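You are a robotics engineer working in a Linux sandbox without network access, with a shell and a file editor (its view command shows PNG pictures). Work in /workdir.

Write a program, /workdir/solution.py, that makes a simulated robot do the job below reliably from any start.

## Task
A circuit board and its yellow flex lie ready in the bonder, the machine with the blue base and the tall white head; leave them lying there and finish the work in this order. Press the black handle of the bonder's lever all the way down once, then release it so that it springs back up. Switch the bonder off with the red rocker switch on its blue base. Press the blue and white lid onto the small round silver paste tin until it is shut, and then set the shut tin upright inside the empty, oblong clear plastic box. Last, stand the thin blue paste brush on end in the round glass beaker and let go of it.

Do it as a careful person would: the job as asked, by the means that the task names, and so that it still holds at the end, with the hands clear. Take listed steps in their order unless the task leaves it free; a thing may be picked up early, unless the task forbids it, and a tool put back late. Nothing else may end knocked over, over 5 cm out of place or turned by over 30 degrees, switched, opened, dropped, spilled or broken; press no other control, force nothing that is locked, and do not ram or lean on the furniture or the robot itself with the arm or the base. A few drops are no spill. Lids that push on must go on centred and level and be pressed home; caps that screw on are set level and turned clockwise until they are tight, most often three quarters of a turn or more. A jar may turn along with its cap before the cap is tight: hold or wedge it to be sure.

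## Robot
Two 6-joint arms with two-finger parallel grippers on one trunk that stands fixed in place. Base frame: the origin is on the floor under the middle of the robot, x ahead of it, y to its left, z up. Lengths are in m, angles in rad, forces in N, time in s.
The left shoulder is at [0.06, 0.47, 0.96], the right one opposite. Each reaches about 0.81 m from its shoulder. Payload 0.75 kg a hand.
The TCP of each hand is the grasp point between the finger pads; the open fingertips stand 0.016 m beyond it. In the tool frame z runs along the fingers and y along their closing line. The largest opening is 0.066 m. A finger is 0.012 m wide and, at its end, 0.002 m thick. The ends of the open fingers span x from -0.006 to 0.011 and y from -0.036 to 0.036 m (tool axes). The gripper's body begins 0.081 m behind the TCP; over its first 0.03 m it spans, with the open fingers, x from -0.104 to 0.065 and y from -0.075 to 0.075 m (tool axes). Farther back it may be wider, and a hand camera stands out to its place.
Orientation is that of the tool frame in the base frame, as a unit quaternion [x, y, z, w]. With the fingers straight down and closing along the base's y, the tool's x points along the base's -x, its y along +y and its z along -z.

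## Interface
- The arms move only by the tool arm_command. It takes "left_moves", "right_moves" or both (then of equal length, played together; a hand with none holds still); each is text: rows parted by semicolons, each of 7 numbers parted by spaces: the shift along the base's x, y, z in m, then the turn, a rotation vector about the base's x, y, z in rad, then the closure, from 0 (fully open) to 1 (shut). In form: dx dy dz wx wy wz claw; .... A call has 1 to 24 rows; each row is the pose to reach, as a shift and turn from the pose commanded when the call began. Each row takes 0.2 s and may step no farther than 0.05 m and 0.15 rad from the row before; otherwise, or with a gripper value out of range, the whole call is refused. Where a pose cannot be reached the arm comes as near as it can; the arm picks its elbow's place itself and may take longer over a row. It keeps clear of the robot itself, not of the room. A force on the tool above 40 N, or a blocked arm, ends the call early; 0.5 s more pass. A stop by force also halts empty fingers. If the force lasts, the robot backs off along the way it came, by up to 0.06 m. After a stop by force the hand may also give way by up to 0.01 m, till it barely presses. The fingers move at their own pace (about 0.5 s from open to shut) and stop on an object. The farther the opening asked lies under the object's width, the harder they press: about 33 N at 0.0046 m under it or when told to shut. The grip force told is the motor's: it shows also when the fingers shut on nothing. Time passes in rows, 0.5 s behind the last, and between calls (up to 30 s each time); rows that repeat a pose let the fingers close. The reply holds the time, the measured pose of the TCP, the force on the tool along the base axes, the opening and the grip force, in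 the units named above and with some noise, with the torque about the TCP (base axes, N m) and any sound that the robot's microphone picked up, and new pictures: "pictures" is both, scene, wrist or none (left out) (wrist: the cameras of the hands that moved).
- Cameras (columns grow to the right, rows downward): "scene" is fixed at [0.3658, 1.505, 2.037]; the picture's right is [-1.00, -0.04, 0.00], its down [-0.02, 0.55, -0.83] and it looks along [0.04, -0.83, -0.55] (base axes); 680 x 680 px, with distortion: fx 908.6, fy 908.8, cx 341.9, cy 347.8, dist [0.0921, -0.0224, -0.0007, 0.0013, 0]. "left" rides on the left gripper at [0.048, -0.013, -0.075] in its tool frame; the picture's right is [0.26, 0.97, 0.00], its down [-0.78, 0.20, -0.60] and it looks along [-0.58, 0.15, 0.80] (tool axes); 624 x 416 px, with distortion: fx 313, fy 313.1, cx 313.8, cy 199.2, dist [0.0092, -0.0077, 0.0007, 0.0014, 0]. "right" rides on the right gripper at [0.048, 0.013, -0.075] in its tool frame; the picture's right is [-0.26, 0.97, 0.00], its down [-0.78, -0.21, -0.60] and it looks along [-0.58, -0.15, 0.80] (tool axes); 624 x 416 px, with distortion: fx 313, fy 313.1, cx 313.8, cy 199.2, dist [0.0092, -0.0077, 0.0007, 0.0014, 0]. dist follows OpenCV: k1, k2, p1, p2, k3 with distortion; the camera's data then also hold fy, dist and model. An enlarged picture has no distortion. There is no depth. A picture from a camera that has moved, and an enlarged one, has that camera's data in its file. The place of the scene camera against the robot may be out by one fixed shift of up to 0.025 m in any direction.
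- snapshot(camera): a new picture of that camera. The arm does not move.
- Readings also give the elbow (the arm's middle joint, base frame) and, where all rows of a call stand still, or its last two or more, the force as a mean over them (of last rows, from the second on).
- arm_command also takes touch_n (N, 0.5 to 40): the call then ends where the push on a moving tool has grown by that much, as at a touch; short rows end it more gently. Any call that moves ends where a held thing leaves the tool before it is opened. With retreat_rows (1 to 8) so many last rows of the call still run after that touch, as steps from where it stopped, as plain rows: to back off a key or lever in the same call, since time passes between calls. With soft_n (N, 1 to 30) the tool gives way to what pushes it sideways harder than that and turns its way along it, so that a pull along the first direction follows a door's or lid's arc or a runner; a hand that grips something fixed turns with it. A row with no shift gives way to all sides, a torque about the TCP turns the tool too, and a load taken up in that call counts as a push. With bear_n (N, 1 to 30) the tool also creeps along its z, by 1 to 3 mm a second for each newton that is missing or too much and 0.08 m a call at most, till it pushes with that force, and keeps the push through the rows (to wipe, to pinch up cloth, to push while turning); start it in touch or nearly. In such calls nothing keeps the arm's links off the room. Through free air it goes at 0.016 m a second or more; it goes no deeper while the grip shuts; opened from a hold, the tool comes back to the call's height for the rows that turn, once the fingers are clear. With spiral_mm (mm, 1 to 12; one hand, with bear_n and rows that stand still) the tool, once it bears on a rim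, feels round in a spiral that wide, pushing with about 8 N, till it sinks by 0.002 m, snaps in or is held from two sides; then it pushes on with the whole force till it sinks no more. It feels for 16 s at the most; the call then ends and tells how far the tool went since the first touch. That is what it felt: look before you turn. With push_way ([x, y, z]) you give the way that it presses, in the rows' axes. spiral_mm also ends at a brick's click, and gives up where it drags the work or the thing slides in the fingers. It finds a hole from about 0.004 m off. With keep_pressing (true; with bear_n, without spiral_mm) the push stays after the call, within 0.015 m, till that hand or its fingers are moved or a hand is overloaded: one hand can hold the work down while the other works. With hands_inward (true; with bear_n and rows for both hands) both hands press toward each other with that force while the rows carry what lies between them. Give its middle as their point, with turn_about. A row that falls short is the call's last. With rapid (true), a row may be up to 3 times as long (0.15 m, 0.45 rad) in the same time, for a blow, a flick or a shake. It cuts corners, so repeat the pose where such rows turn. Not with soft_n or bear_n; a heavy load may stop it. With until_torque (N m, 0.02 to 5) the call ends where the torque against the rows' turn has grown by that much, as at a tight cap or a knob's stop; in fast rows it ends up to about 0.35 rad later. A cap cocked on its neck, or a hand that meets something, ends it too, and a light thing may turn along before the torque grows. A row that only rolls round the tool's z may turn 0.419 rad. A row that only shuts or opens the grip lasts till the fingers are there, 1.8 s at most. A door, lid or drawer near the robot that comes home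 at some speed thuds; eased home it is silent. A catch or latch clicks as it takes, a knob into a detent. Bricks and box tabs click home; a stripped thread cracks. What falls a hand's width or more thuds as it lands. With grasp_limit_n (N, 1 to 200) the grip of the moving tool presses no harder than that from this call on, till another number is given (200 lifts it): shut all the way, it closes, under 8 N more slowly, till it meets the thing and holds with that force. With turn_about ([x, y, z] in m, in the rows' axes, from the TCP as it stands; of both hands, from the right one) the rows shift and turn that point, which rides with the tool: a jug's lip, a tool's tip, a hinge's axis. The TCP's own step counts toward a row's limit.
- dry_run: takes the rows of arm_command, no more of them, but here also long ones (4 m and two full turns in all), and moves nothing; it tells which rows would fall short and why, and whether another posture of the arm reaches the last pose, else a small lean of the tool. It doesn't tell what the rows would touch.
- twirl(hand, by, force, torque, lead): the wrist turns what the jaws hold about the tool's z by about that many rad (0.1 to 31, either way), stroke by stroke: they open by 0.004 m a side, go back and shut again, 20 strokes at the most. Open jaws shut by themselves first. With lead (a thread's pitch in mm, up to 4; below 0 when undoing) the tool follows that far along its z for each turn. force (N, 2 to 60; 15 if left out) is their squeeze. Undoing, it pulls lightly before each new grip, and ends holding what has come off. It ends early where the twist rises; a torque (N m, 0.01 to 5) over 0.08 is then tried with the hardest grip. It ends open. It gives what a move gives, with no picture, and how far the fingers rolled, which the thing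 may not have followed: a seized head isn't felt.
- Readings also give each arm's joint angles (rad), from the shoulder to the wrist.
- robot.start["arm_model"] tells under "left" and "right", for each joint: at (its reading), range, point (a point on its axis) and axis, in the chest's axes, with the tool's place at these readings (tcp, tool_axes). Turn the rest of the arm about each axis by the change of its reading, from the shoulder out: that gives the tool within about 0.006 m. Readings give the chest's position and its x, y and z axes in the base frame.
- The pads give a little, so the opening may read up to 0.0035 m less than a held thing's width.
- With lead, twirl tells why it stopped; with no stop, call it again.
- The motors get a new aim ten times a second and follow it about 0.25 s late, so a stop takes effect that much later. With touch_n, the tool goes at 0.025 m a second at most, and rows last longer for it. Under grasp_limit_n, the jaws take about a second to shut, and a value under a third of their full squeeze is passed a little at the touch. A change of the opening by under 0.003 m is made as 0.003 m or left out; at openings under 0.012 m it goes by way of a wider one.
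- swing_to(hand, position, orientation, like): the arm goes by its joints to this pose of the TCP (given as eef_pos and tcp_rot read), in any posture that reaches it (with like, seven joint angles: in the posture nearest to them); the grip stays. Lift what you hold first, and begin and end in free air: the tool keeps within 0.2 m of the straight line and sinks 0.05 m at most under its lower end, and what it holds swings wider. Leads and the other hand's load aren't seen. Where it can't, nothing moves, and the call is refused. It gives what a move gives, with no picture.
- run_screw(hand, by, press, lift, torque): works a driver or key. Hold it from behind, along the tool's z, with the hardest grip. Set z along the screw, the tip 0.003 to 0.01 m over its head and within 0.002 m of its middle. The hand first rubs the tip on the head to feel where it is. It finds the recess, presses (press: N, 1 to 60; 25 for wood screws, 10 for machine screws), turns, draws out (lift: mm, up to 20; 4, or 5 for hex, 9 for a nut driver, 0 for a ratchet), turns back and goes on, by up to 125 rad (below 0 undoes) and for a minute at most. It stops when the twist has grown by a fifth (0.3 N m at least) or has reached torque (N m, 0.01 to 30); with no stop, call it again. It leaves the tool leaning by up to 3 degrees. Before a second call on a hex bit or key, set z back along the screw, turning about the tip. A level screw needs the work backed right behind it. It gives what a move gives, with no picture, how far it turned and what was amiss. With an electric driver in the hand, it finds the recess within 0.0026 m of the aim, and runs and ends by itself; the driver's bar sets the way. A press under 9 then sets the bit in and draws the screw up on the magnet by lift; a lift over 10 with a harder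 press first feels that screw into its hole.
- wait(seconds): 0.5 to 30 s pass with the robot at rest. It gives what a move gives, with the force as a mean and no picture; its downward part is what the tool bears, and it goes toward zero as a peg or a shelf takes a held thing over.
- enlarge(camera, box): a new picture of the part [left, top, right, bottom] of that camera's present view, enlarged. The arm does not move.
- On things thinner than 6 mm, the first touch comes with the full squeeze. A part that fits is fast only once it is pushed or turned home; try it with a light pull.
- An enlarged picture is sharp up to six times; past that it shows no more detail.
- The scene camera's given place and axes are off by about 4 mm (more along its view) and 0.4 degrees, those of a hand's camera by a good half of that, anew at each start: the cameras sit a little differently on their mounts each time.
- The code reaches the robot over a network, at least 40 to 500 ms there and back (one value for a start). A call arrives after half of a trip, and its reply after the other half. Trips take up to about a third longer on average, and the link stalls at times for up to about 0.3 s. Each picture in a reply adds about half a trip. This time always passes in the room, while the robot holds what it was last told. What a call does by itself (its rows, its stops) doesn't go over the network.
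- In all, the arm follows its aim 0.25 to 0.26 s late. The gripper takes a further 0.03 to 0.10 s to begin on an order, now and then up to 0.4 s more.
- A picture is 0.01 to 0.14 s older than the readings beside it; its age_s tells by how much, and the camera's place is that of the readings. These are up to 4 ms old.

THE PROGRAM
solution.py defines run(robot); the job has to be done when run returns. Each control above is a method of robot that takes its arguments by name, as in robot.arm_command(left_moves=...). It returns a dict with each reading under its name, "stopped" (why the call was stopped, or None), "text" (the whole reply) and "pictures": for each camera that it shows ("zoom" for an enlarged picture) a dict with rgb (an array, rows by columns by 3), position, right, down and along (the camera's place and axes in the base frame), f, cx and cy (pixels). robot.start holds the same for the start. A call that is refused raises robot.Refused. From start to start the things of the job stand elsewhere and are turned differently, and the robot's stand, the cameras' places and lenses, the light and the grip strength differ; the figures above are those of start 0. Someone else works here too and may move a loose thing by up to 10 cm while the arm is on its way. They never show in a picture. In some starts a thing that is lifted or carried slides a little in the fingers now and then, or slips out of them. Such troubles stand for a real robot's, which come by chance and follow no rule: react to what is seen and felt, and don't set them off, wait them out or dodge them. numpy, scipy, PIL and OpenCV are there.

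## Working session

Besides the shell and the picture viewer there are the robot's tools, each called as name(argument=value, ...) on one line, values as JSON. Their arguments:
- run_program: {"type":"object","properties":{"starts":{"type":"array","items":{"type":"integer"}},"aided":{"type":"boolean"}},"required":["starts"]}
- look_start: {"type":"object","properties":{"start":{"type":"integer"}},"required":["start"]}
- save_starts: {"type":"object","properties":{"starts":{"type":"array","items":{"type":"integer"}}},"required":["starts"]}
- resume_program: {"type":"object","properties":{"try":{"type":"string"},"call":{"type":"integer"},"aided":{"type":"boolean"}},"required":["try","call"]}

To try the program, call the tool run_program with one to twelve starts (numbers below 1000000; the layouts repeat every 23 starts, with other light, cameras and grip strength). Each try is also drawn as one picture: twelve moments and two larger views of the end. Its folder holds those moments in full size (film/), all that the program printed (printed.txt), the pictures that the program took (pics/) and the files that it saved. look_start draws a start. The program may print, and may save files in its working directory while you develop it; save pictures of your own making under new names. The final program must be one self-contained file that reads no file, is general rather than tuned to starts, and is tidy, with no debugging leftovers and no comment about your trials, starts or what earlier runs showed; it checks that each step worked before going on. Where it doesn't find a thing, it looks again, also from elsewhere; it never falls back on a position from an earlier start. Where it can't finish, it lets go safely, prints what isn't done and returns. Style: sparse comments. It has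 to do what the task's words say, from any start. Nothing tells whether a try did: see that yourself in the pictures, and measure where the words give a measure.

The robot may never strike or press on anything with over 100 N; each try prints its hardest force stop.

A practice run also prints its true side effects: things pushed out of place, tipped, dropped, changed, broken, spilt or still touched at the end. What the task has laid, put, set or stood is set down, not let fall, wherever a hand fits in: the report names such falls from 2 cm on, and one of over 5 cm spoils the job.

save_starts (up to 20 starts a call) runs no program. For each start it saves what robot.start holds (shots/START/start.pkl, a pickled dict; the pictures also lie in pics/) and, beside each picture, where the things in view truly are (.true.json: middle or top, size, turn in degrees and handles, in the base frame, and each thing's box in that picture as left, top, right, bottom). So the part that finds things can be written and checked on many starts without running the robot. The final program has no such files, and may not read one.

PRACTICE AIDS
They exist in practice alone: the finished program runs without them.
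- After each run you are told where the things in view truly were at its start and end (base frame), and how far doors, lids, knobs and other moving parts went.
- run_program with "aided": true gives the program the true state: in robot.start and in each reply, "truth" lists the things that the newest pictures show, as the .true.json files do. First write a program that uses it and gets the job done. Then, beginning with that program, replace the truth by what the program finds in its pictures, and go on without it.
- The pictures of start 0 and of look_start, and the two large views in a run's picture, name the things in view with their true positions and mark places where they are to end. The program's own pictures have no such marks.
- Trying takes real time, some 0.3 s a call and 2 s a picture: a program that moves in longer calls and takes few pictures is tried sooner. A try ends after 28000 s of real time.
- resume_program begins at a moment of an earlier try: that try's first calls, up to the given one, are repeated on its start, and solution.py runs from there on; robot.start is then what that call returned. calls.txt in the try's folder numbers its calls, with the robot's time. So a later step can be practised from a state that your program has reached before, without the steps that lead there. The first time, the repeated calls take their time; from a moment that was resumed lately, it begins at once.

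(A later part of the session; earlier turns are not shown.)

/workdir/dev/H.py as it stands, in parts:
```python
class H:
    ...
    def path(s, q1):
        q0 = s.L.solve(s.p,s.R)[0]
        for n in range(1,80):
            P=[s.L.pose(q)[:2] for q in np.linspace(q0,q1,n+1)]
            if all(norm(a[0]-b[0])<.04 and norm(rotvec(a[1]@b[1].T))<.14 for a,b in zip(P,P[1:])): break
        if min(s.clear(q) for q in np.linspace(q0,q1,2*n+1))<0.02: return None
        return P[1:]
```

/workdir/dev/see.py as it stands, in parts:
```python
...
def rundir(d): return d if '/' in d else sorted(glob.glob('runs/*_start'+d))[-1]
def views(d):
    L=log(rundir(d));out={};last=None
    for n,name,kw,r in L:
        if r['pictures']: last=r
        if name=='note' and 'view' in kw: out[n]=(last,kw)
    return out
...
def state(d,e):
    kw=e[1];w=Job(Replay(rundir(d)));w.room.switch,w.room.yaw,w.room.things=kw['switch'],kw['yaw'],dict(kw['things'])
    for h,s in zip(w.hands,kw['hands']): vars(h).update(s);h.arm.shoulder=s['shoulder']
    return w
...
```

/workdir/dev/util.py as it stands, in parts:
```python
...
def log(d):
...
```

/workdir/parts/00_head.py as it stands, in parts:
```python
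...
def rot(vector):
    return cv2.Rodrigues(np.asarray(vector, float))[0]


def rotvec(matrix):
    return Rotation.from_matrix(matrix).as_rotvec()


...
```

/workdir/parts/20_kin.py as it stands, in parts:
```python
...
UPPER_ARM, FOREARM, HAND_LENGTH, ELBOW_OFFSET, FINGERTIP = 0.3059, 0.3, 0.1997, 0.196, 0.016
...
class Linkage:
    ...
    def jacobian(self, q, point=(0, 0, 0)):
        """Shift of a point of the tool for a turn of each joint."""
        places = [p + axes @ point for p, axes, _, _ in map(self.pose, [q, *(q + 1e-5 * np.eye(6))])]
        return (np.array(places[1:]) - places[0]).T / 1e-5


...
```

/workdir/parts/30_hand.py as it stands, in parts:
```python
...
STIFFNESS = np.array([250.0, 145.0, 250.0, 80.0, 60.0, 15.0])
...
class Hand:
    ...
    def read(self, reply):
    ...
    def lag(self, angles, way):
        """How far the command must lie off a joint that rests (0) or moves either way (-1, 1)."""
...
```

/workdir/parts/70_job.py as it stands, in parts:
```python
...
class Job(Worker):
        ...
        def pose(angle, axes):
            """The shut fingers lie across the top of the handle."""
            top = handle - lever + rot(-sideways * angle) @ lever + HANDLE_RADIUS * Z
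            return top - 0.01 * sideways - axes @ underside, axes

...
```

```bash
cd /workdir && cat > dev/errs.py <<'E'
from see import *
import re
N={'tin':'bonding paste tin','box':'lidded parts box','brush':'paste brush','beaker':'lab beaker','lid':'paste tin lid','shut tin':'paste tin lid'}
for d in sys.argv[1:]:
    T={n:{t['name']:t for t in r.get('truth',[])} for n,name,kw,r in log(rundir(d)) if name!='note'}
    E={}
    for n,side,name,v in re.findall(r'\[(\d+)\] inspect (\w+) ([\w ]+)\n\s*-> \(\[([^\]]*)\]',open(rundir(d)+'/trace.txt').read()):
        t=T[int(n)+1].get(N[name])
        if t:
            e=np.array([float(x) for x in v.split()])-np.r_[t['centre'][:2],.85]*1000
            if name=='brush': e=e@rot(Z*np.radians(t['yaw']))
            E.setdefault((side,name),[]).append(e)
    for k,e in E.items(): print(d,*k,len(e),np.mean(e,0).round(1),np.std(e,0).round(1))
E
python3 dev/errs.py 1 4 6
python3 - <<'E'
import sys;sys.path.insert(0,'dev')
from see import *
for d in '14':
    V=views(d);w=state(d,V[min(V)]);E=[];LL=[]
    for n,(last,kw) in V.items():
        k=0 if kw['view']=='left' else 1;h=w.hands[k];vars(h).update(kw['hands'][k])
        tq=h.told.jacobian(h.angles,-HAND_LENGTH*Z).T@h.force
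        p,a=h.told.pose(h.angles+h.lag(h.angles,np.zeros(6))-tq/STIFFNESS)[:2]
        E.append(np.r_[n,k,(p-h.aim[0])*1000,rotvec(a@h.aim[1].T)*1000])
    E=np.array(E);s={'1':163,'4':403}[d]
    for m in (E[:,1]==0,(E[:,1]==1)&(E[:,0]<s),(E[:,1]==1)&(E[:,0]>s)): print(d,m.sum(),E[m,2:].mean(0),E[m,2:].std(0))
    print(w.right.learnt_lag*1000)
E
```

```text
1 left tin 2 [ 2.2 -1.8  1.2] [0.2 0.3 0.7]
1 left lid 5 [ 5.6 -1.2 -0.9] [0.3 0.4 0.2]
1 left box 4 [-0.6 -2.7 -0.9] [1.1 0.5 1.3]
1 left shut tin 7 [ 3.4 -1.4  0.3] [0.5 1.3 1.3]
1 right beaker 6 [3.8 1.3 4.6] [0.8 3.3 2.3]
1 right brush 17 [ 5.9 -3.8 -0.4] [5.  3.  1.6]
4 left tin 5 [0.5 0.3 2.2] [1.3 1.  0.6]
4 right lid 10 [10.3  0.8  3.8] [1.5 0.6 1. ]
4 right tin 1 [13.3  0.9  6.9] [0. 0. 0.]
4 left lid 5 [ 0.9 -0.1 -0.5] [0.6 0.4 0.2]
4 left box 6 [ 0.3  0.1 -2.4] [1.5 2.4 1.7]
4 left shut tin 13 [ 1.2 -0.2  0.6] [0.6 0.6 1.1]
4 right beaker 9 [4.1 0.8 5.3] [1.9 2.2 1.1]
4 right brush 25 [ 1.8 -0.2  1.5] [9.9 8.4 1.1]
6 left tin 2 [ 3.4 -1.2  4.3] [0.1 0.8 0.1]
6 left lid 5 [ 4.7 -0.7  4.2] [0.2 0.1 0.1]
6 left box 8 [ 2.6 -3.4 -3.7] [1.5 1.2 1.7]
6 left shut tin 18 [ 1.9 -1.7  1.3] [1.2 1.  1.2]
1 54 [-0.   -1.07  3.32 -3.88 -5.53  1.25] [0.98 1.06 1.85 3.54 3.91 2.09]
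1 9 [ 0.39 -1.34 -0.47  0.16 -0.6   0.56] [ 2.09  1.25  5.06 10.85 11.51  1.73]
1 42 [ 0.16  0.14  2.52  3.66 -5.63  0.37] [1.19 1.04 2.75 5.55 6.44 3.52]
[[ -2.45  -3.06 -10.69   1.15   3.8    1.05]
 [ -4.84  -3.72 -10.25   8.12   7.17  -2.15]]
4 104 [ 0.53 -0.76  1.7  -3.   -5.18 -0.53] [1.37 1.15 2.26 4.39 5.14 1.93]
4 49 [ 0.58  0.28  1.94  1.37 -2.52 -1.01] [1.7  1.22 2.96 5.91 6.56 2.52]
4 25 [ 2.09 -0.09  4.66  1.29 -8.81 -3.98] [2.75 1.2  2.61 4.05 9.53 5.34]
[[  3.54  14.82   5.58  -8.74   7.19  10.75]
 [ 10.74  22.87   4.91 -11.95 -16.43  -1.12]]
```

```bash
cd /workdir && ls && wc -l parts/*.py dev/*.py
```

```text
dev
parts
parts_bak1
pics
runs
shots
solution.py
start0
view
    52 parts/00_head.py
    49 parts/05_sizes.py
   114 parts/10_view.py
    97 parts/20_kin.py
   253 parts/30_hand.py
   226 parts/40_find.py
   176 parts/50_room.py
   279 parts/60_robot.py
   277 parts/70_job.py
    28 dev/H.py
    14 dev/a1.py
     6 dev/a10.py
    35 dev/a2.py
    20 dev/a3.py
     7 dev/a4.py
    66 dev/a5.py
    14 dev/a6.py
    45 dev/a7.py
    22 dev/a8.py
     5 dev/a9.py
    21 dev/b1.py
    15 dev/b2.py
     4 dev/b3.py
     8 dev/b4.py
    21 dev/b5.py
    15 dev/b6.py
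    16 dev/b7.py
     6 dev/calls.py
    10 dev/ed.py
    13 dev/errs.py
    72 dev/exp1.py
    11 dev/exp2.py
    27 dev/exp3.py
    40 dev/exp4.py
    31 dev/exp5.py
    13 dev/layout.py
    23 dev/lids.py
    12 dev/mont.py
    13 dev/moves.py
    37 dev/ov0.py
    27 dev/pnp0.py
    24 dev/rec.py
    32 dev/see.py
    23 dev/t_plan.py
    26 dev/t_rim.py
    20 dev/t_scene.py
     8 dev/tour.py
    46 dev/trace.py
    33 dev/util.py
  2432 total
```

```bash
cd /workdir && cat parts/00_head.py parts/05_sizes.py parts/10_view.py parts/20_kin.py
```

```text
"""Work the bonder, shut and box the paste tin, and stand the brush in the beaker."""
import functools
import itertools

import cv2
import numpy as np
from scipy import ndimage
from scipy.optimize import least_squares
from scipy.spatial.transform import Rotation

X, Y, Z = np.eye(3)
FINGERS_DOWN = np.diag([-1.0, 1.0, -1.0])


def unit(v):
    v = np.asarray(v, float)
    return v / np.linalg.norm(v, axis=-1, keepdims=True)


def norm(v):
    return np.linalg.norm(v, axis=-1)


def rot(vector):
    return cv2.Rodrigues(np.asarray(vector, float))[0]


def rotvec(matrix):
    return Rotation.from_matrix(matrix).as_rotvec()


def heading(angle):
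    return np.array([np.cos(angle), np.sin(angle), 0.0])


def bearing(v):
    return np.arctan2(v[1], v[0])


def wrap(angle, period=2 * np.pi):
    return (angle + period / 2) % period - period / 2


def attitude(yaw, lean, roll=0.0):
    """Tool axes with the fingers leaning from straight down toward the heading yaw."""
    return rot(Z * yaw) @ rot(-Y * lean) @ FINGERS_DOWN @ rot(Z * roll)


def turn_onto(a, b):
    """The least turn that takes the direction a onto b."""
    axis = np.cross(a, b)
    return rot(axis * np.arctan2(norm(axis), a @ b) / max(norm(axis), 1e-12))


# ---------------------------------------------------------------- sizes of the things

LID_RADIUS, LID_HEIGHT, LABEL_RADIUS = 0.028, 0.009, 0.02305
TIN_RADIUS, TIN_HEIGHT, SHUT_HEIGHT = 0.0246, 0.016, 0.0185
BOX_HALF, BOX_CORNER, BOX_HEIGHT, BOX_FLOOR = np.array([0.077, 0.0413]), 0.022, 0.06, 0.004
BEAKER_RADIUS, BEAKER_HEIGHT, BEAKER_FLOOR = 0.0343, 0.094, 0.006
BRUSH_END, BRUSH_FERRULE, BRUSH_BRISTLES, BRUSH_RADIUS = 0.1125, 0.052, 0.082, 0.0045

# The bonder's parts, from its switch: x toward its back, y to the left, z up.
SWITCH_HEIGHT, BASE_FRONT = 0.055, -0.03
HANDLE, HANDLE_RADIUS, HANDLE_HALF = np.array([-0.045, -0.288, 0.339]), 0.012, 0.0425
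PIVOT, LEVER_TRAVEL = np.array([0.105, -0.258, 0.234]), np.radians(62)


def circle(radius, count=72):
    angles = (np.arange(count) + 0.01) * 2 * np.pi / count
    return radius * np.c_[np.cos(angles), np.sin(angles), np.zeros(count)]


def evenly(ring, count):
    ring = np.vstack([ring, ring[:1]])
    run = np.r_[0, np.cumsum(norm(np.diff(ring, axis=0)))]
    return np.array([np.interp(np.arange(count) * run[-1] / count, run, column) for column in ring.T]).T


def tangents_of(ring):
    return unit(np.roll(ring, -1, axis=0) - np.roll(ring, 1, axis=0))


# Each loose thing's outline, about its foot. The brush's x runs toward the bristles.
HEIGHT = {"lid": LID_HEIGHT, "tin": TIN_HEIGHT, "shut tin": SHUT_HEIGHT,
          "box": BOX_HEIGHT, "beaker": BEAKER_HEIGHT, "brush": BRUSH_RADIUS}
OUTLINE = {"lid": circle(LABEL_RADIUS), "tin": circle(TIN_RADIUS), "shut tin": circle(LABEL_RADIUS),
           "box": evenly(circle(BOX_CORNER) + np.sign(circle(1)) * np.r_[BOX_HALF - BOX_CORNER, 0], 96),
           "beaker": circle(BEAKER_RADIUS), "brush": np.outer(np.linspace(-BRUSH_END, BRUSH_END, 45), X)}
LABELLED = ("lid", "shut tin")


def outline_of(name, place, yaw=0.0):
    return place + HEIGHT[name] * Z + OUTLINE[name] @ rot(Z * yaw).T


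def body_of(name):
    """Balls (x, y, z, radius) that cover a thing that can be carried."""
    radius = BRUSH_RADIUS if name == "brush" else HEIGHT[name] / 2
    centres = (OUTLINE[name][::2] if name == "brush" else circle(LID_RADIUS - radius, 16)) + radius * Z
    return np.c_[centres, np.full(len(centres), radius)]


# ---------------------------------------------------------------- pictures

def blur(image, sigma):
    return cv2.GaussianBlur(np.asarray(image, np.float32), (0, 0), sigma)


def sample(image, pixels):
    grid = np.clip(pixels, -1e4, 1e4).astype(np.float32)
    values = cv2.remap(image, grid.reshape(len(grid), -1, 2), None, cv2.INTER_LINEAR,
                       borderMode=cv2.BORDER_REPLICATE)
    return values.reshape(pixels.shape[:-1] + image.shape[2:])


def camera_axes(picture):
    u, _, vt = np.linalg.svd(np.array([picture[k] for k in ("right", "down", "along")], float).T)
    return u @ vt


class View:
    """A picture with the place of its camera and a mask of what the robot itself hides."""

    def __init__(self, picture, position, axes):
        self.rgb = np.asarray(picture["rgb"], np.float32)
        self.position, self.axes = np.array(position, float), axes
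        self.size = np.array(self.rgb.shape[1::-1])
        self.focal = np.array([picture["f"], picture.get("fy", picture["f"])], float)
        self.middle = np.array([picture["cx"], picture["cy"]], float)
        self.dist = np.array(picture.get("dist", np.zeros(5)), float)
        self.free = np.zeros(self.rgb.shape[:2], np.float32)
        self.free[2:-2, 2:-2] = 1

    def distortion(self, n):
        k1, k2, p1, p2, k3 = self.dist
        x, y = n[..., 0], n[..., 1]
        r2 = np.minimum(x * x + y * y, 3)
        return n * (r2 * (k1 + r2 * (k2 + r2 * k3)))[..., None] + np.stack(
            [2 * p1 * x * y + p2 * (r2 + 2 * x * x), 2 * p2 * x * y + p1 * (r2 + 2 * y * y)], axis=-1)

    def pixels(self, points):
        v = (points - self.position) @ self.axes
        n = v[..., :2] / np.maximum(v[..., 2:], 0.004)
        return (n + self.distortion(n) if self.dist.any() else n) * self.focal + self.middle

    def rays(self, pixels):
        n = seen = (pixels - self.middle) / self.focal
        for _ in range(4):
            n = seen - self.distortion(n)
        return unit(n @ self.axes[:, :2].T + self.axes[:, 2])

    def on_plane(self, pixels, point, normal=Z):
        rays = self.rays(pixels)
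        return self.position + rays * ((point - self.position) @ normal / (rays @ normal))[..., None]

    def scale(self, point):
        """Pixels per metre at that point."""
        return self.focal[0] / max((point - self.position) @ self.axes[:, 2], 0.01)

    def hide(self, points, margin=0):
        hull = cv2.convexHull(np.clip(self.pixels(points), -2e4, 2e4).astype(np.int32))
        cv2.fillConvexPoly(self.free, hull, 0)
        cv2.polylines(self.free, [hull], True, 0, 1 + 2 * int(margin))

    def shows(self, points):
        return sample(self.free, self.pixels(points)) > 0.5

    def frame(self, points):
        """A box of the picture's shape that holds the points with some room to spare."""
        pixels = np.clip(self.pixels(points), 0, self.size)
        size = self.size * np.clip(((np.ptp(pixels, axis=0) * 1.15 + 24) / self.size).max(), 1 / 6, 1)
        corner = np.clip((pixels.min(axis=0) + pixels.max(axis=0) - size) / 2, 0, self.size - size)
        return [int(value) for value in np.r_[corner, corner + size]]

    def chroma(self, first, second, sigma=1.0):
        """Logarithm of the ratio of two colour channels, which shadows change little."""
        return np.log((blur(self.rgb[..., first], sigma) + 4) / (blur(self.rgb[..., second], sigma) + 4))


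def falling_edge(profiles, step):
    width = max(1.0 / step, 1.0)
    return -ndimage.gaussian_filter1d(profiles, width, order=1, axis=1) * width * 2.5


def fit_outline(view, image, outline, guess, spread, reaches, least, response=falling_edge):
    """Fit outline(x) -> (points, tangents), bright on its left, to the image.

    Gives x, the share of the outline that was confirmed and the share that is in view.
    """
    x, confirmed, visible = np.array(guess, float), 0.0, 0.0
    for reach in reaches:
        points, tangents = outline(x)
        pixels = view.pixels(points)
        normals = unit(view.pixels(points + 1e-4 * tangents) - pixels + 1e-12)[:, ::-1] * [-1, 1]
        steps = np.linspace(-reach, reach, 61)
        grid = pixels[:, None] + steps[:, None] * normals[:, None]
        strength = response(sample(image, grid), reach / 30) * (sample(view.free, grid) > 0.5)
        visible = view.shows(points).mean()
        used = (strength.max(axis=1) > least) & view.shows(points)
        if used.sum() < 8:
            return x, 0.0, visible
        edges = (pixels + steps[strength.argmax(axis=1), None] * normals)[used]
        slack = max(reach / 8, 0.5)

        def misses(y):
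            return np.sum((view.pixels(outline(y)[0][used]) - edges) * normals[used], axis=1) / slack

        def residuals(y):
            m = misses(y)
            return np.r_[np.sign(m) * np.sqrt(np.log1p(m * m)), (y - guess) / spread]

        x = least_squares(residuals, x, x_scale=spread, max_nfev=15, xtol=1e-5, ftol=1e-4).x
        confirmed = np.sum(np.abs(misses(x)) < 2.5) / len(points)
    return x, confirmed, visible


# ---------------------------------------------------------------- arm geometry

UPPER_ARM, FOREARM, HAND_LENGTH, ELBOW_OFFSET, FINGERTIP = 0.3059, 0.3, 0.1997, 0.196, 0.016


@functools.cache
def hand_balls(opening, camera_y):
    """Balls (x, y, z, radius) in the tool frame that cover the hand; the fingertips come last."""
    balls = [(0.054, camera_y * 1.1, -0.083, 0.015), (0, 0, -0.125, 0.036), (0, 0, -0.16, 0.036)]
    balls += [(x, y, z, 0.022) for x, z in ((-0.05, -0.12), (-0.075, -0.12), (-0.1, -0.112))
              for y in (-0.014, 0.014)]
    balls += [(x, y, -0.088, 0.017) for x in (-0.02, 0.0, 0.02) for y in (-0.025, 0, 0.025)]
    for side in (-1, 1):
        balls += [(x, side * 0.05, -0.085, 0.015) for x in (-0.01, 0.01)]
        for z, spread, radius in ((-0.008, 0.008, 0.006), (-0.022, 0.01, 0.009),
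                                  (-0.038, 0.012, 0.013), (-0.058, 0.012, 0.02)):
            balls += [(0.003 + x, side * (opening / 2 + radius), z, radius) for x in (-spread, spread)]
    return np.array(balls + [(0.0045, side * (opening / 2 + 0.002), 0.009, 0.006) for side in (-1, 1)])


class Linkage:
    """Kinematics of one arm: base yaw, shoulder, elbow, forearm roll, wrist pitch, wrist roll."""

    def __init__(self, model, chest):
        self.shoulder = np.array(chest) + model["point"][1]
        self.low, self.high = np.delete(np.array(model["range"]), 2, axis=0).T
        mirror = np.sign(model["axis"][0][2])
        self.signs = np.array([mirror, 1, 1, mirror, 1, mirror])

    def solve(self, p, axes, near=None):
        """Joint angles for a tool pose, or None where it is out of reach."""
        wrist = p - HAND_LENGTH * axes[:, 2]
        d = wrist - self.shoulder
        span = norm(d)
        if not 0.12 < span < UPPER_ARM + FOREARM - 0.003:
            return None
        yaw = bearing(d)
        upper = np.arccos(d[2] / span) - np.arccos(
            (UPPER_ARM ** 2 + span ** 2 - FOREARM ** 2) / (2 * UPPER_ARM * span))
        bend = np.arccos((span ** 2 - UPPER_ARM ** 2 - FOREARM ** 2) / (2 * UPPER_ARM * FOREARM))
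        m = (rot(Z * yaw) @ rot(Y * (upper + bend))).T @ axes
        q = np.array([yaw, upper - ELBOW_OFFSET, bend + ELBOW_OFFSET, np.arctan2(m[1, 2], m[0, 2]),
                      np.arccos(np.clip(m[2, 2], -1, 1)), np.arctan2(m[2, 1], -m[2, 0])])
        if near is not None:
            flipped = q * [1, 1, 1, 1, -1, 1] + [0, 0, 0, np.pi, 0, np.pi]
            q = near + min(wrap(q - near), wrap(flipped - near), key=norm)
        if np.any(q < self.low + 0.03) or np.any(q > self.high - 0.03):
            return None
        return q

    def pose(self, q):
        """Tool position and axes, elbow and wrist at the joint angles q."""
        upper = q[1] + ELBOW_OFFSET
        elbow = self.shoulder + UPPER_ARM * (np.sin(upper) * heading(q[0]) + np.cos(upper) * Z)
        forearm = rot(Z * q[0]) @ rot(Y * (q[1] + q[2]))
        wrist = elbow + FOREARM * forearm[:, 2]
        axes = forearm @ rot(Z * q[3]) @ rot(Y * q[4]) @ rot(Z * q[5])
        return wrist + HAND_LENGTH * axes[:, 2], axes, elbow, wrist

    def jacobian(self, q, point=(0, 0, 0)):
        """Shift of a point of the tool for a turn of each joint."""
        places = [p + axes @ point for p, axes, _, _ in map(self.pose, [q, *(q + 1e-5 * np.eye(6))])]
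        return (np.array(places[1:]) - places[0]).T / 1e-5


def block(centre, yaw, half):
    axes = rot(Z * yaw)

    def distance(points):
        d = np.abs((points - centre) @ axes) - half
        return norm(np.maximum(d, 0)) + np.minimum(d.max(axis=1), 0)
    return distance


def rod(a, b, radius):
    def distance(points):
        t = np.clip((points - a) @ (b - a) / ((b - a) @ (b - a)), 0, 1)
        return norm(points - a - t[:, None] * (b - a)) - radius
    return distance


def post(foot, radius, height):
    return tub(foot, 0.0, np.zeros(2), 0.0, radius, height)


def tub(foot, yaw, half, corner, wall, height):
    """Upright walls that stand on a rectangle with round corners."""
    axes = rot(Z * yaw)

    def distance(points):
        flat = np.abs((points - foot) @ axes)[:, :2] - half + corner
        outside = norm(np.maximum(flat, 0)) + np.minimum(flat.max(axis=1), 0) - corner
        d = np.c_[np.abs(outside) - wall, points[:, 2] - foot[2] - height]
        return norm(np.maximum(d, 0)) + np.minimum(d.max(axis=1), 0)
    return distance
```

```bash
cd /workdir && cat parts/30_hand.py
```

```text
# ---------------------------------------------------------------- one arm and its camera

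OPEN = 0.066
PAD = np.array([0.0045, 0.0, 0.0])
FINGER = np.array([[0.0203, 0.0237, -0.04], [0.0092, -0.0004, 0.0154],
                   [-0.0007, -0.0007, 0.0147], [-0.0194, 0.0042, -0.04]])
KNUCKLE = np.array([[x, y, z] for x in (0.031, -0.025) for y in (0, 0.028) for z in (-0.036, -0.065)])
NO_LOAD = np.zeros((0, 4))
STIFFNESS = np.array([250.0, 145.0, 250.0, 80.0, 60.0, 15.0])


class Trouble(Exception):
    """A move or a step did not go as meant."""


class Hand:
    """An arm with its gripper and camera. Poses are true ones, as far as the calibration knows."""

    def __init__(self, robot, side):
        start = robot.start
        self.robot, self.side = robot, side
        self.told = Linkage(start["arm_model"][side], start["chest position"])
        self.arm = Linkage(start["arm_model"][side], start["chest position"])
        self.offsets = np.zeros(6)
        self.learnt_lag = np.zeros((2, 6))
        self.claw, self.heard = 0.0, ""
        self.held, self.hold = None, None
        self.read(start)
        self.home = self.angles
        self.aim = self.told.pose(self.angles + 0.3 * self.lag(self.angles, np.zeros(6)))[:2]
        axes = Rotation.from_quat(start[side + "_tcp_rot"]).as_matrix()
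        picture = start["pictures"][side]
        self.told_lens = axes.T @ (picture["position"] - np.array(start[side + "_eef_pos"]))
        self.lens, self.lens_axes = self.told_lens, axes.T @ camera_axes(picture)

    @property
    def q(self):
        return self.angles + self.offsets

    @property
    def p(self):
        return self.arm.pose(self.q)[0]

    @property
    def axes(self):
        return self.arm.pose(self.q)[1]

    @property
    def held_pose(self):
        """Foot and axes of the held thing; hold is the tool's pose in that thing's frame."""
        frame = self.axes @ self.hold[1].T
        return self.p - frame @ self.hold[0], frame

    @property
    def load(self):
        if not self.held:
            return NO_LOAD
        body = body_of(self.held)
        return np.c_[(body[:, :3] - self.hold[0]) @ self.hold[1], body[:, 3]]

    def read(self, reply):
        angles = np.delete(reply[self.side + "_joint angles"], 2) * self.told.signs
        miss = reply[self.side + "_eef_pos"] - self.told.pose(angles)[0]
        jacobian = self.told.jacobian(angles)
        self.angles = angles + jacobian.T @ np.linalg.solve(jacobian @ jacobian.T + 1e-3 * np.eye(3), miss)
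        self.opening = reply[self.side + "_opening"]
        self.heard += reply.get("heard") or ""
        self.force = np.array(reply.get(self.side + "_mean force", reply[self.side + "_contact_force"]))

    def lag(self, angles, way):
        """How far the command must lie off a joint that rests (0) or moves either way (-1, 1)."""
        _, _, elbow, wrist = self.told.pose(angles)
        reach, forearm = norm((wrist - self.told.shoulder)[:2]), norm((wrist - elbow)[:2])
        sag = np.array([0, -0.034 * reach, -0.023 * forearm, 0, 0, 0])
        friction = np.array([0.002, 0.008 + 0.02 * reach, 0.009, 0.002, 0.003, 0.003])
        back, forth = self.learnt_lag
        return sag + way * friction + (back + forth) / 2 + way * (forth - back) / 2

    def send(self, path, **options):
        """Command a list of joint readings, cut into rows. Tells whether it ran to its end."""
        poses = [self.aim]
        for angles in path:
            (p0, axes0), (p1, axes1) = poses[-1], self.told.pose(angles)[:2]
            turn = rotvec(axes1 @ axes0.T)
            count = int(max(norm(p1 - p0) / 0.048, norm(turn) / 0.145)) + 1
            poses += [(p0 + (p1 - p0) * k / count, rot(turn * k / count) @ axes0) for k in range(1, count + 1)]
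        for first in range(1, len(poses), 24):
            if not self.send_poses(poses[first:first + 24], **options):
                return False
        return True

    def send_poses(self, poses, **options):
        rows = [np.r_[p - self.aim[0], rotvec(axes @ self.aim[1].T), self.claw] for p, axes in poses]
        text = ";".join(" ".join(f"{value:.6f}" for value in row) for row in rows)
        reply = self.robot.arm_command(**{self.side + "_moves": text}, **options)
        self.read(reply)
        self.aim = poses[-1]
        if reply["stopped"]:
            torque = self.told.jacobian(self.angles, -HAND_LENGTH * Z).T @ self.force
            self.aim = self.told.pose(self.angles + self.lag(self.angles, np.zeros(6)) - torque / STIFFNESS)[:2]
        return not reply["stopped"]

    def follow(self, path, free=True):
        """Move through joint angles, leading each joint by its friction, and come to rest."""
        last, way, commands = self.angles, np.zeros(6), []
        for angles in np.array(path) - self.offsets:
            moved = np.abs(angles - last) > 0.001
            way, last = np.where(moved, np.sign(angles - last), way), np.where(moved, angles, last)
            commands.append(angles + self.lag(angles, way))
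        if not self.send(commands + commands[-1:] * 2 + [angles + self.lag(angles, 0 * way)]):
            raise Trouble(f"the {self.side} arm was stopped by a force")
        if free:
            short = 0.6 * np.clip(angles - self.angles, -0.02, 0.02)
            self.learnt_lag += np.array([way < 0, way > 0]) * short * 0.7 + short * 0.3
            self.learnt_lag = np.clip(self.learnt_lag, -0.04, 0.04)

    def solve(self, p, axes, near=True):
        q = self.arm.solve(p, axes, self.q if near else None)
        if q is None:
            raise Trouble(f"a pose is out of the {self.side} arm's reach")
        return q

    def line(self, p, axes, step=0.012, free=True):
        p0, axes0 = self.p, self.axes
        turn = rotvec(axes @ axes0.T)
        count = int(max(norm(p - p0) / step, norm(turn) / 0.1)) + 1
        self.follow([self.solve(p0 + (p - p0) * t, rot(turn * t) @ axes0)
                     for t in np.arange(1, count + 1) / count], free)

    def settle(self, p, axes, within=0.001, step=0.012):
        for _ in range(7):
            if norm((self.p - p) * [1, 1, 0.6]) < within and norm(rotvec(self.axes @ axes.T)) < 0.015:
                return
            self.line(p, axes, step)

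    def grip(self, opening, **options):
        self.claw = float(np.clip(1 - opening / OPEN, 0, 1))
        if not self.send_poses([self.aim] * 3, **options):
            raise Trouble(f"the {self.side} fingers were stopped by a force")

    def push(self, strains, point):
        """For each (posture, force) in turn, command the strain with which that point of the tool bears down."""
        return self.send([q - self.offsets + self.lag(q - self.offsets, np.zeros(6))
                          - self.arm.jacobian(q, point)[2] * force / STIFFNESS for q, force in strains])

    def picture_angles(self, picture):
        axes = camera_axes(picture) @ self.lens_axes.T
        angles = self.told.solve(picture["position"] - axes @ self.told_lens, axes, self.angles)
        return self.angles if angles is None else angles

    def sight(self, picture=None, opening=None, at_load=False):
        """The camera's view in the tool frame, with the fingers and the load masked."""
        view = View(picture or self.robot.start["pictures"][self.side], self.lens, self.lens_axes)
        spread, margin = Y * (self.opening if opening is None else opening) / 2, 0.0012 * view.scale(PAD)
        for part, side in itertools.product((FINGER, KNUCKLE), (-1, 1)):
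            view.hide((part + spread) * [1, side, 1], margin)
        if self.held and not at_load:
            load = self.load
            view.hide(np.vstack([load[:, :3] + load[:, 3:] * way @ self.hold[1]
                                 for way in itertools.product((-0.8, 0.8), (-0.8, 0.8), (-1, 1))]), margin)
        return view

    def view(self, picture, opening=None, at_load=False):
        p, axes = self.arm.pose(self.picture_angles(picture) + self.offsets)[:2]
        view = self.sight(picture, opening, at_load)
        view.position, view.axes = p + axes @ self.lens, axes @ self.lens_axes
        return view

    def snapshot(self):
        return self.robot.snapshot(camera=self.side)["pictures"][self.side]

    def look(self, points=None, at_load=False):
        """A new view, enlarged about the points if any are given."""
        if points is None:
            picture = self.snapshot()
        else:
            box = self.sight().frame((points - self.p) @ self.axes)
            picture = self.robot.enlarge(camera=self.side, box=box)["pictures"]["zoom"]
        self.angles = self.picture_angles(picture)
        return self.view(picture, at_load=at_load)

    def calibrate_lens(self, pictures):
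        """Place the camera against the open fingers by their outline."""
        points, tangents = [], []
        for side in (-1, 1):
            corners = (FINGER + Y * OPEN / 2) * [1, side, 1]
            for a, b, span in zip(corners, corners[1:], ((0.35, 0.95, 20), (0.2, 0.8, 10), (0.05, 0.8, 20))):
                points += [a + t * (b - a) for t in np.linspace(*span)]
                tangents += [side * unit(b - a)] * span[2]
        points, tangents, shifts = np.array(points), np.array(tangents), []
        for picture in pictures:
            view = View(picture, self.told_lens, self.lens_axes)
            x, confirmed, _ = fit_outline(
                view, -np.sqrt(blur(view.rgb[..., 1], 0.7) + 25), lambda y: (points @ rot(y[3:]).T + y[:3], tangents),
                np.zeros(6), np.repeat([0.002, 0.003], 3), (22, 9, 4), 0.4)
            if confirmed > 0.75:
                shifts.append(x[:3] + np.cross(x[3:], FINGERTIP * Z))
        if shifts:
            self.lens = self.told_lens - np.median(shifts, axis=0)

    def calibrate_joints(self, pictures):
        """Find the joints' reading offsets from how the room moves between the pictures."""
        angles = np.array([self.picture_angles(picture) for picture in pictures])
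        first, second, first_rays, second_rays = matched_rays([self.view(p, OPEN) for p in pictures])
        spread = np.r_[0.001, 0.008, 0.012, 0.05, 0.05, 0.05, np.full(angles.size, 0.0006)]

        def residuals(x, slack):
            poses = [self.told.pose(a) for a in angles + x[:6] + x[6:].reshape(-1, 6)]
            places = np.array([p + axes @ self.lens for p, axes, _, _ in poses])
            turns = np.array([axes @ self.lens_axes for _, axes, _, _ in poses])
            a = np.einsum("nij,nj->ni", turns[first], first_rays)
            b = np.einsum("nij,nj->ni", turns[second], second_rays)
            base = places[second] - places[first]
            na, nb = np.cross(base, a), np.cross(base, b)
            miss = np.sum(na * b, axis=1) / np.hypot(norm(na), norm(nb)) / slack
            return np.r_[np.sign(miss) * np.sqrt(np.log1p(miss ** 2)), x / spread]

        x = np.zeros(len(spread))
        for slack in (0.02, 0.005, 0.0015):
            fit = least_squares(residuals, x, args=(slack,), x_scale=spread, max_nfev=12)
            x = fit.x
        agreeing = np.sum(np.abs(fit.fun[:len(first)]) < 1)
        self.offsets = x[:6]
        drift = self.told.pose(self.home + self.offsets)[0] - self.told.pose(self.home)[0]
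        self.arm.shoulder = self.told.shoulder - drift
        return agreeing


def matched_rays(views):
    """Pairs of rays (camera axes) on which two of the views see the same feature."""
    sift, matcher, features = cv2.SIFT_create(600, contrastThreshold=0.015), cv2.BFMatcher(), []
    for view in views:
        mask = cv2.erode(view.free.astype(np.uint8), np.ones((11, 11), np.uint8))
        keys, marks = sift.detectAndCompute(view.rgb.mean(axis=2).astype(np.uint8), mask)
        sharp = [i for i, key in enumerate(keys) if key.size < 12]
        pixels = np.array([keys[i].pt for i in sharp]).reshape(-1, 2) - 0.25
        features.append((view.rays(pixels) @ view.axes, marks[sharp] if len(sharp) > 8 else None))
    pairs = []
    for i, j in itertools.combinations(range(len(views)), 2):
        (rays_i, marks_i), (rays_j, marks_j) = features[i], features[j]
        if marks_i is None or marks_j is None or norm(views[i].position - views[j].position) < 0.02:
            continue
        base = unit(views[j].position - views[i].position)
        for best, other in matcher.knnMatch(marks_i, marks_j, k=2):
            a, b = rays_i[best.queryIdx], rays_j[best.trainIdx]
            if best.distance < 0.7 * other.distance and abs(
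                    np.linalg.det([base, views[i].axes @ a, views[j].axes @ b])) < 0.1:
                pairs.append((i, j, a, b))
    if len(pairs) < 30:
        raise Trouble("a hand camera sees too little to be calibrated")
    return map(np.array, zip(*pairs))
```

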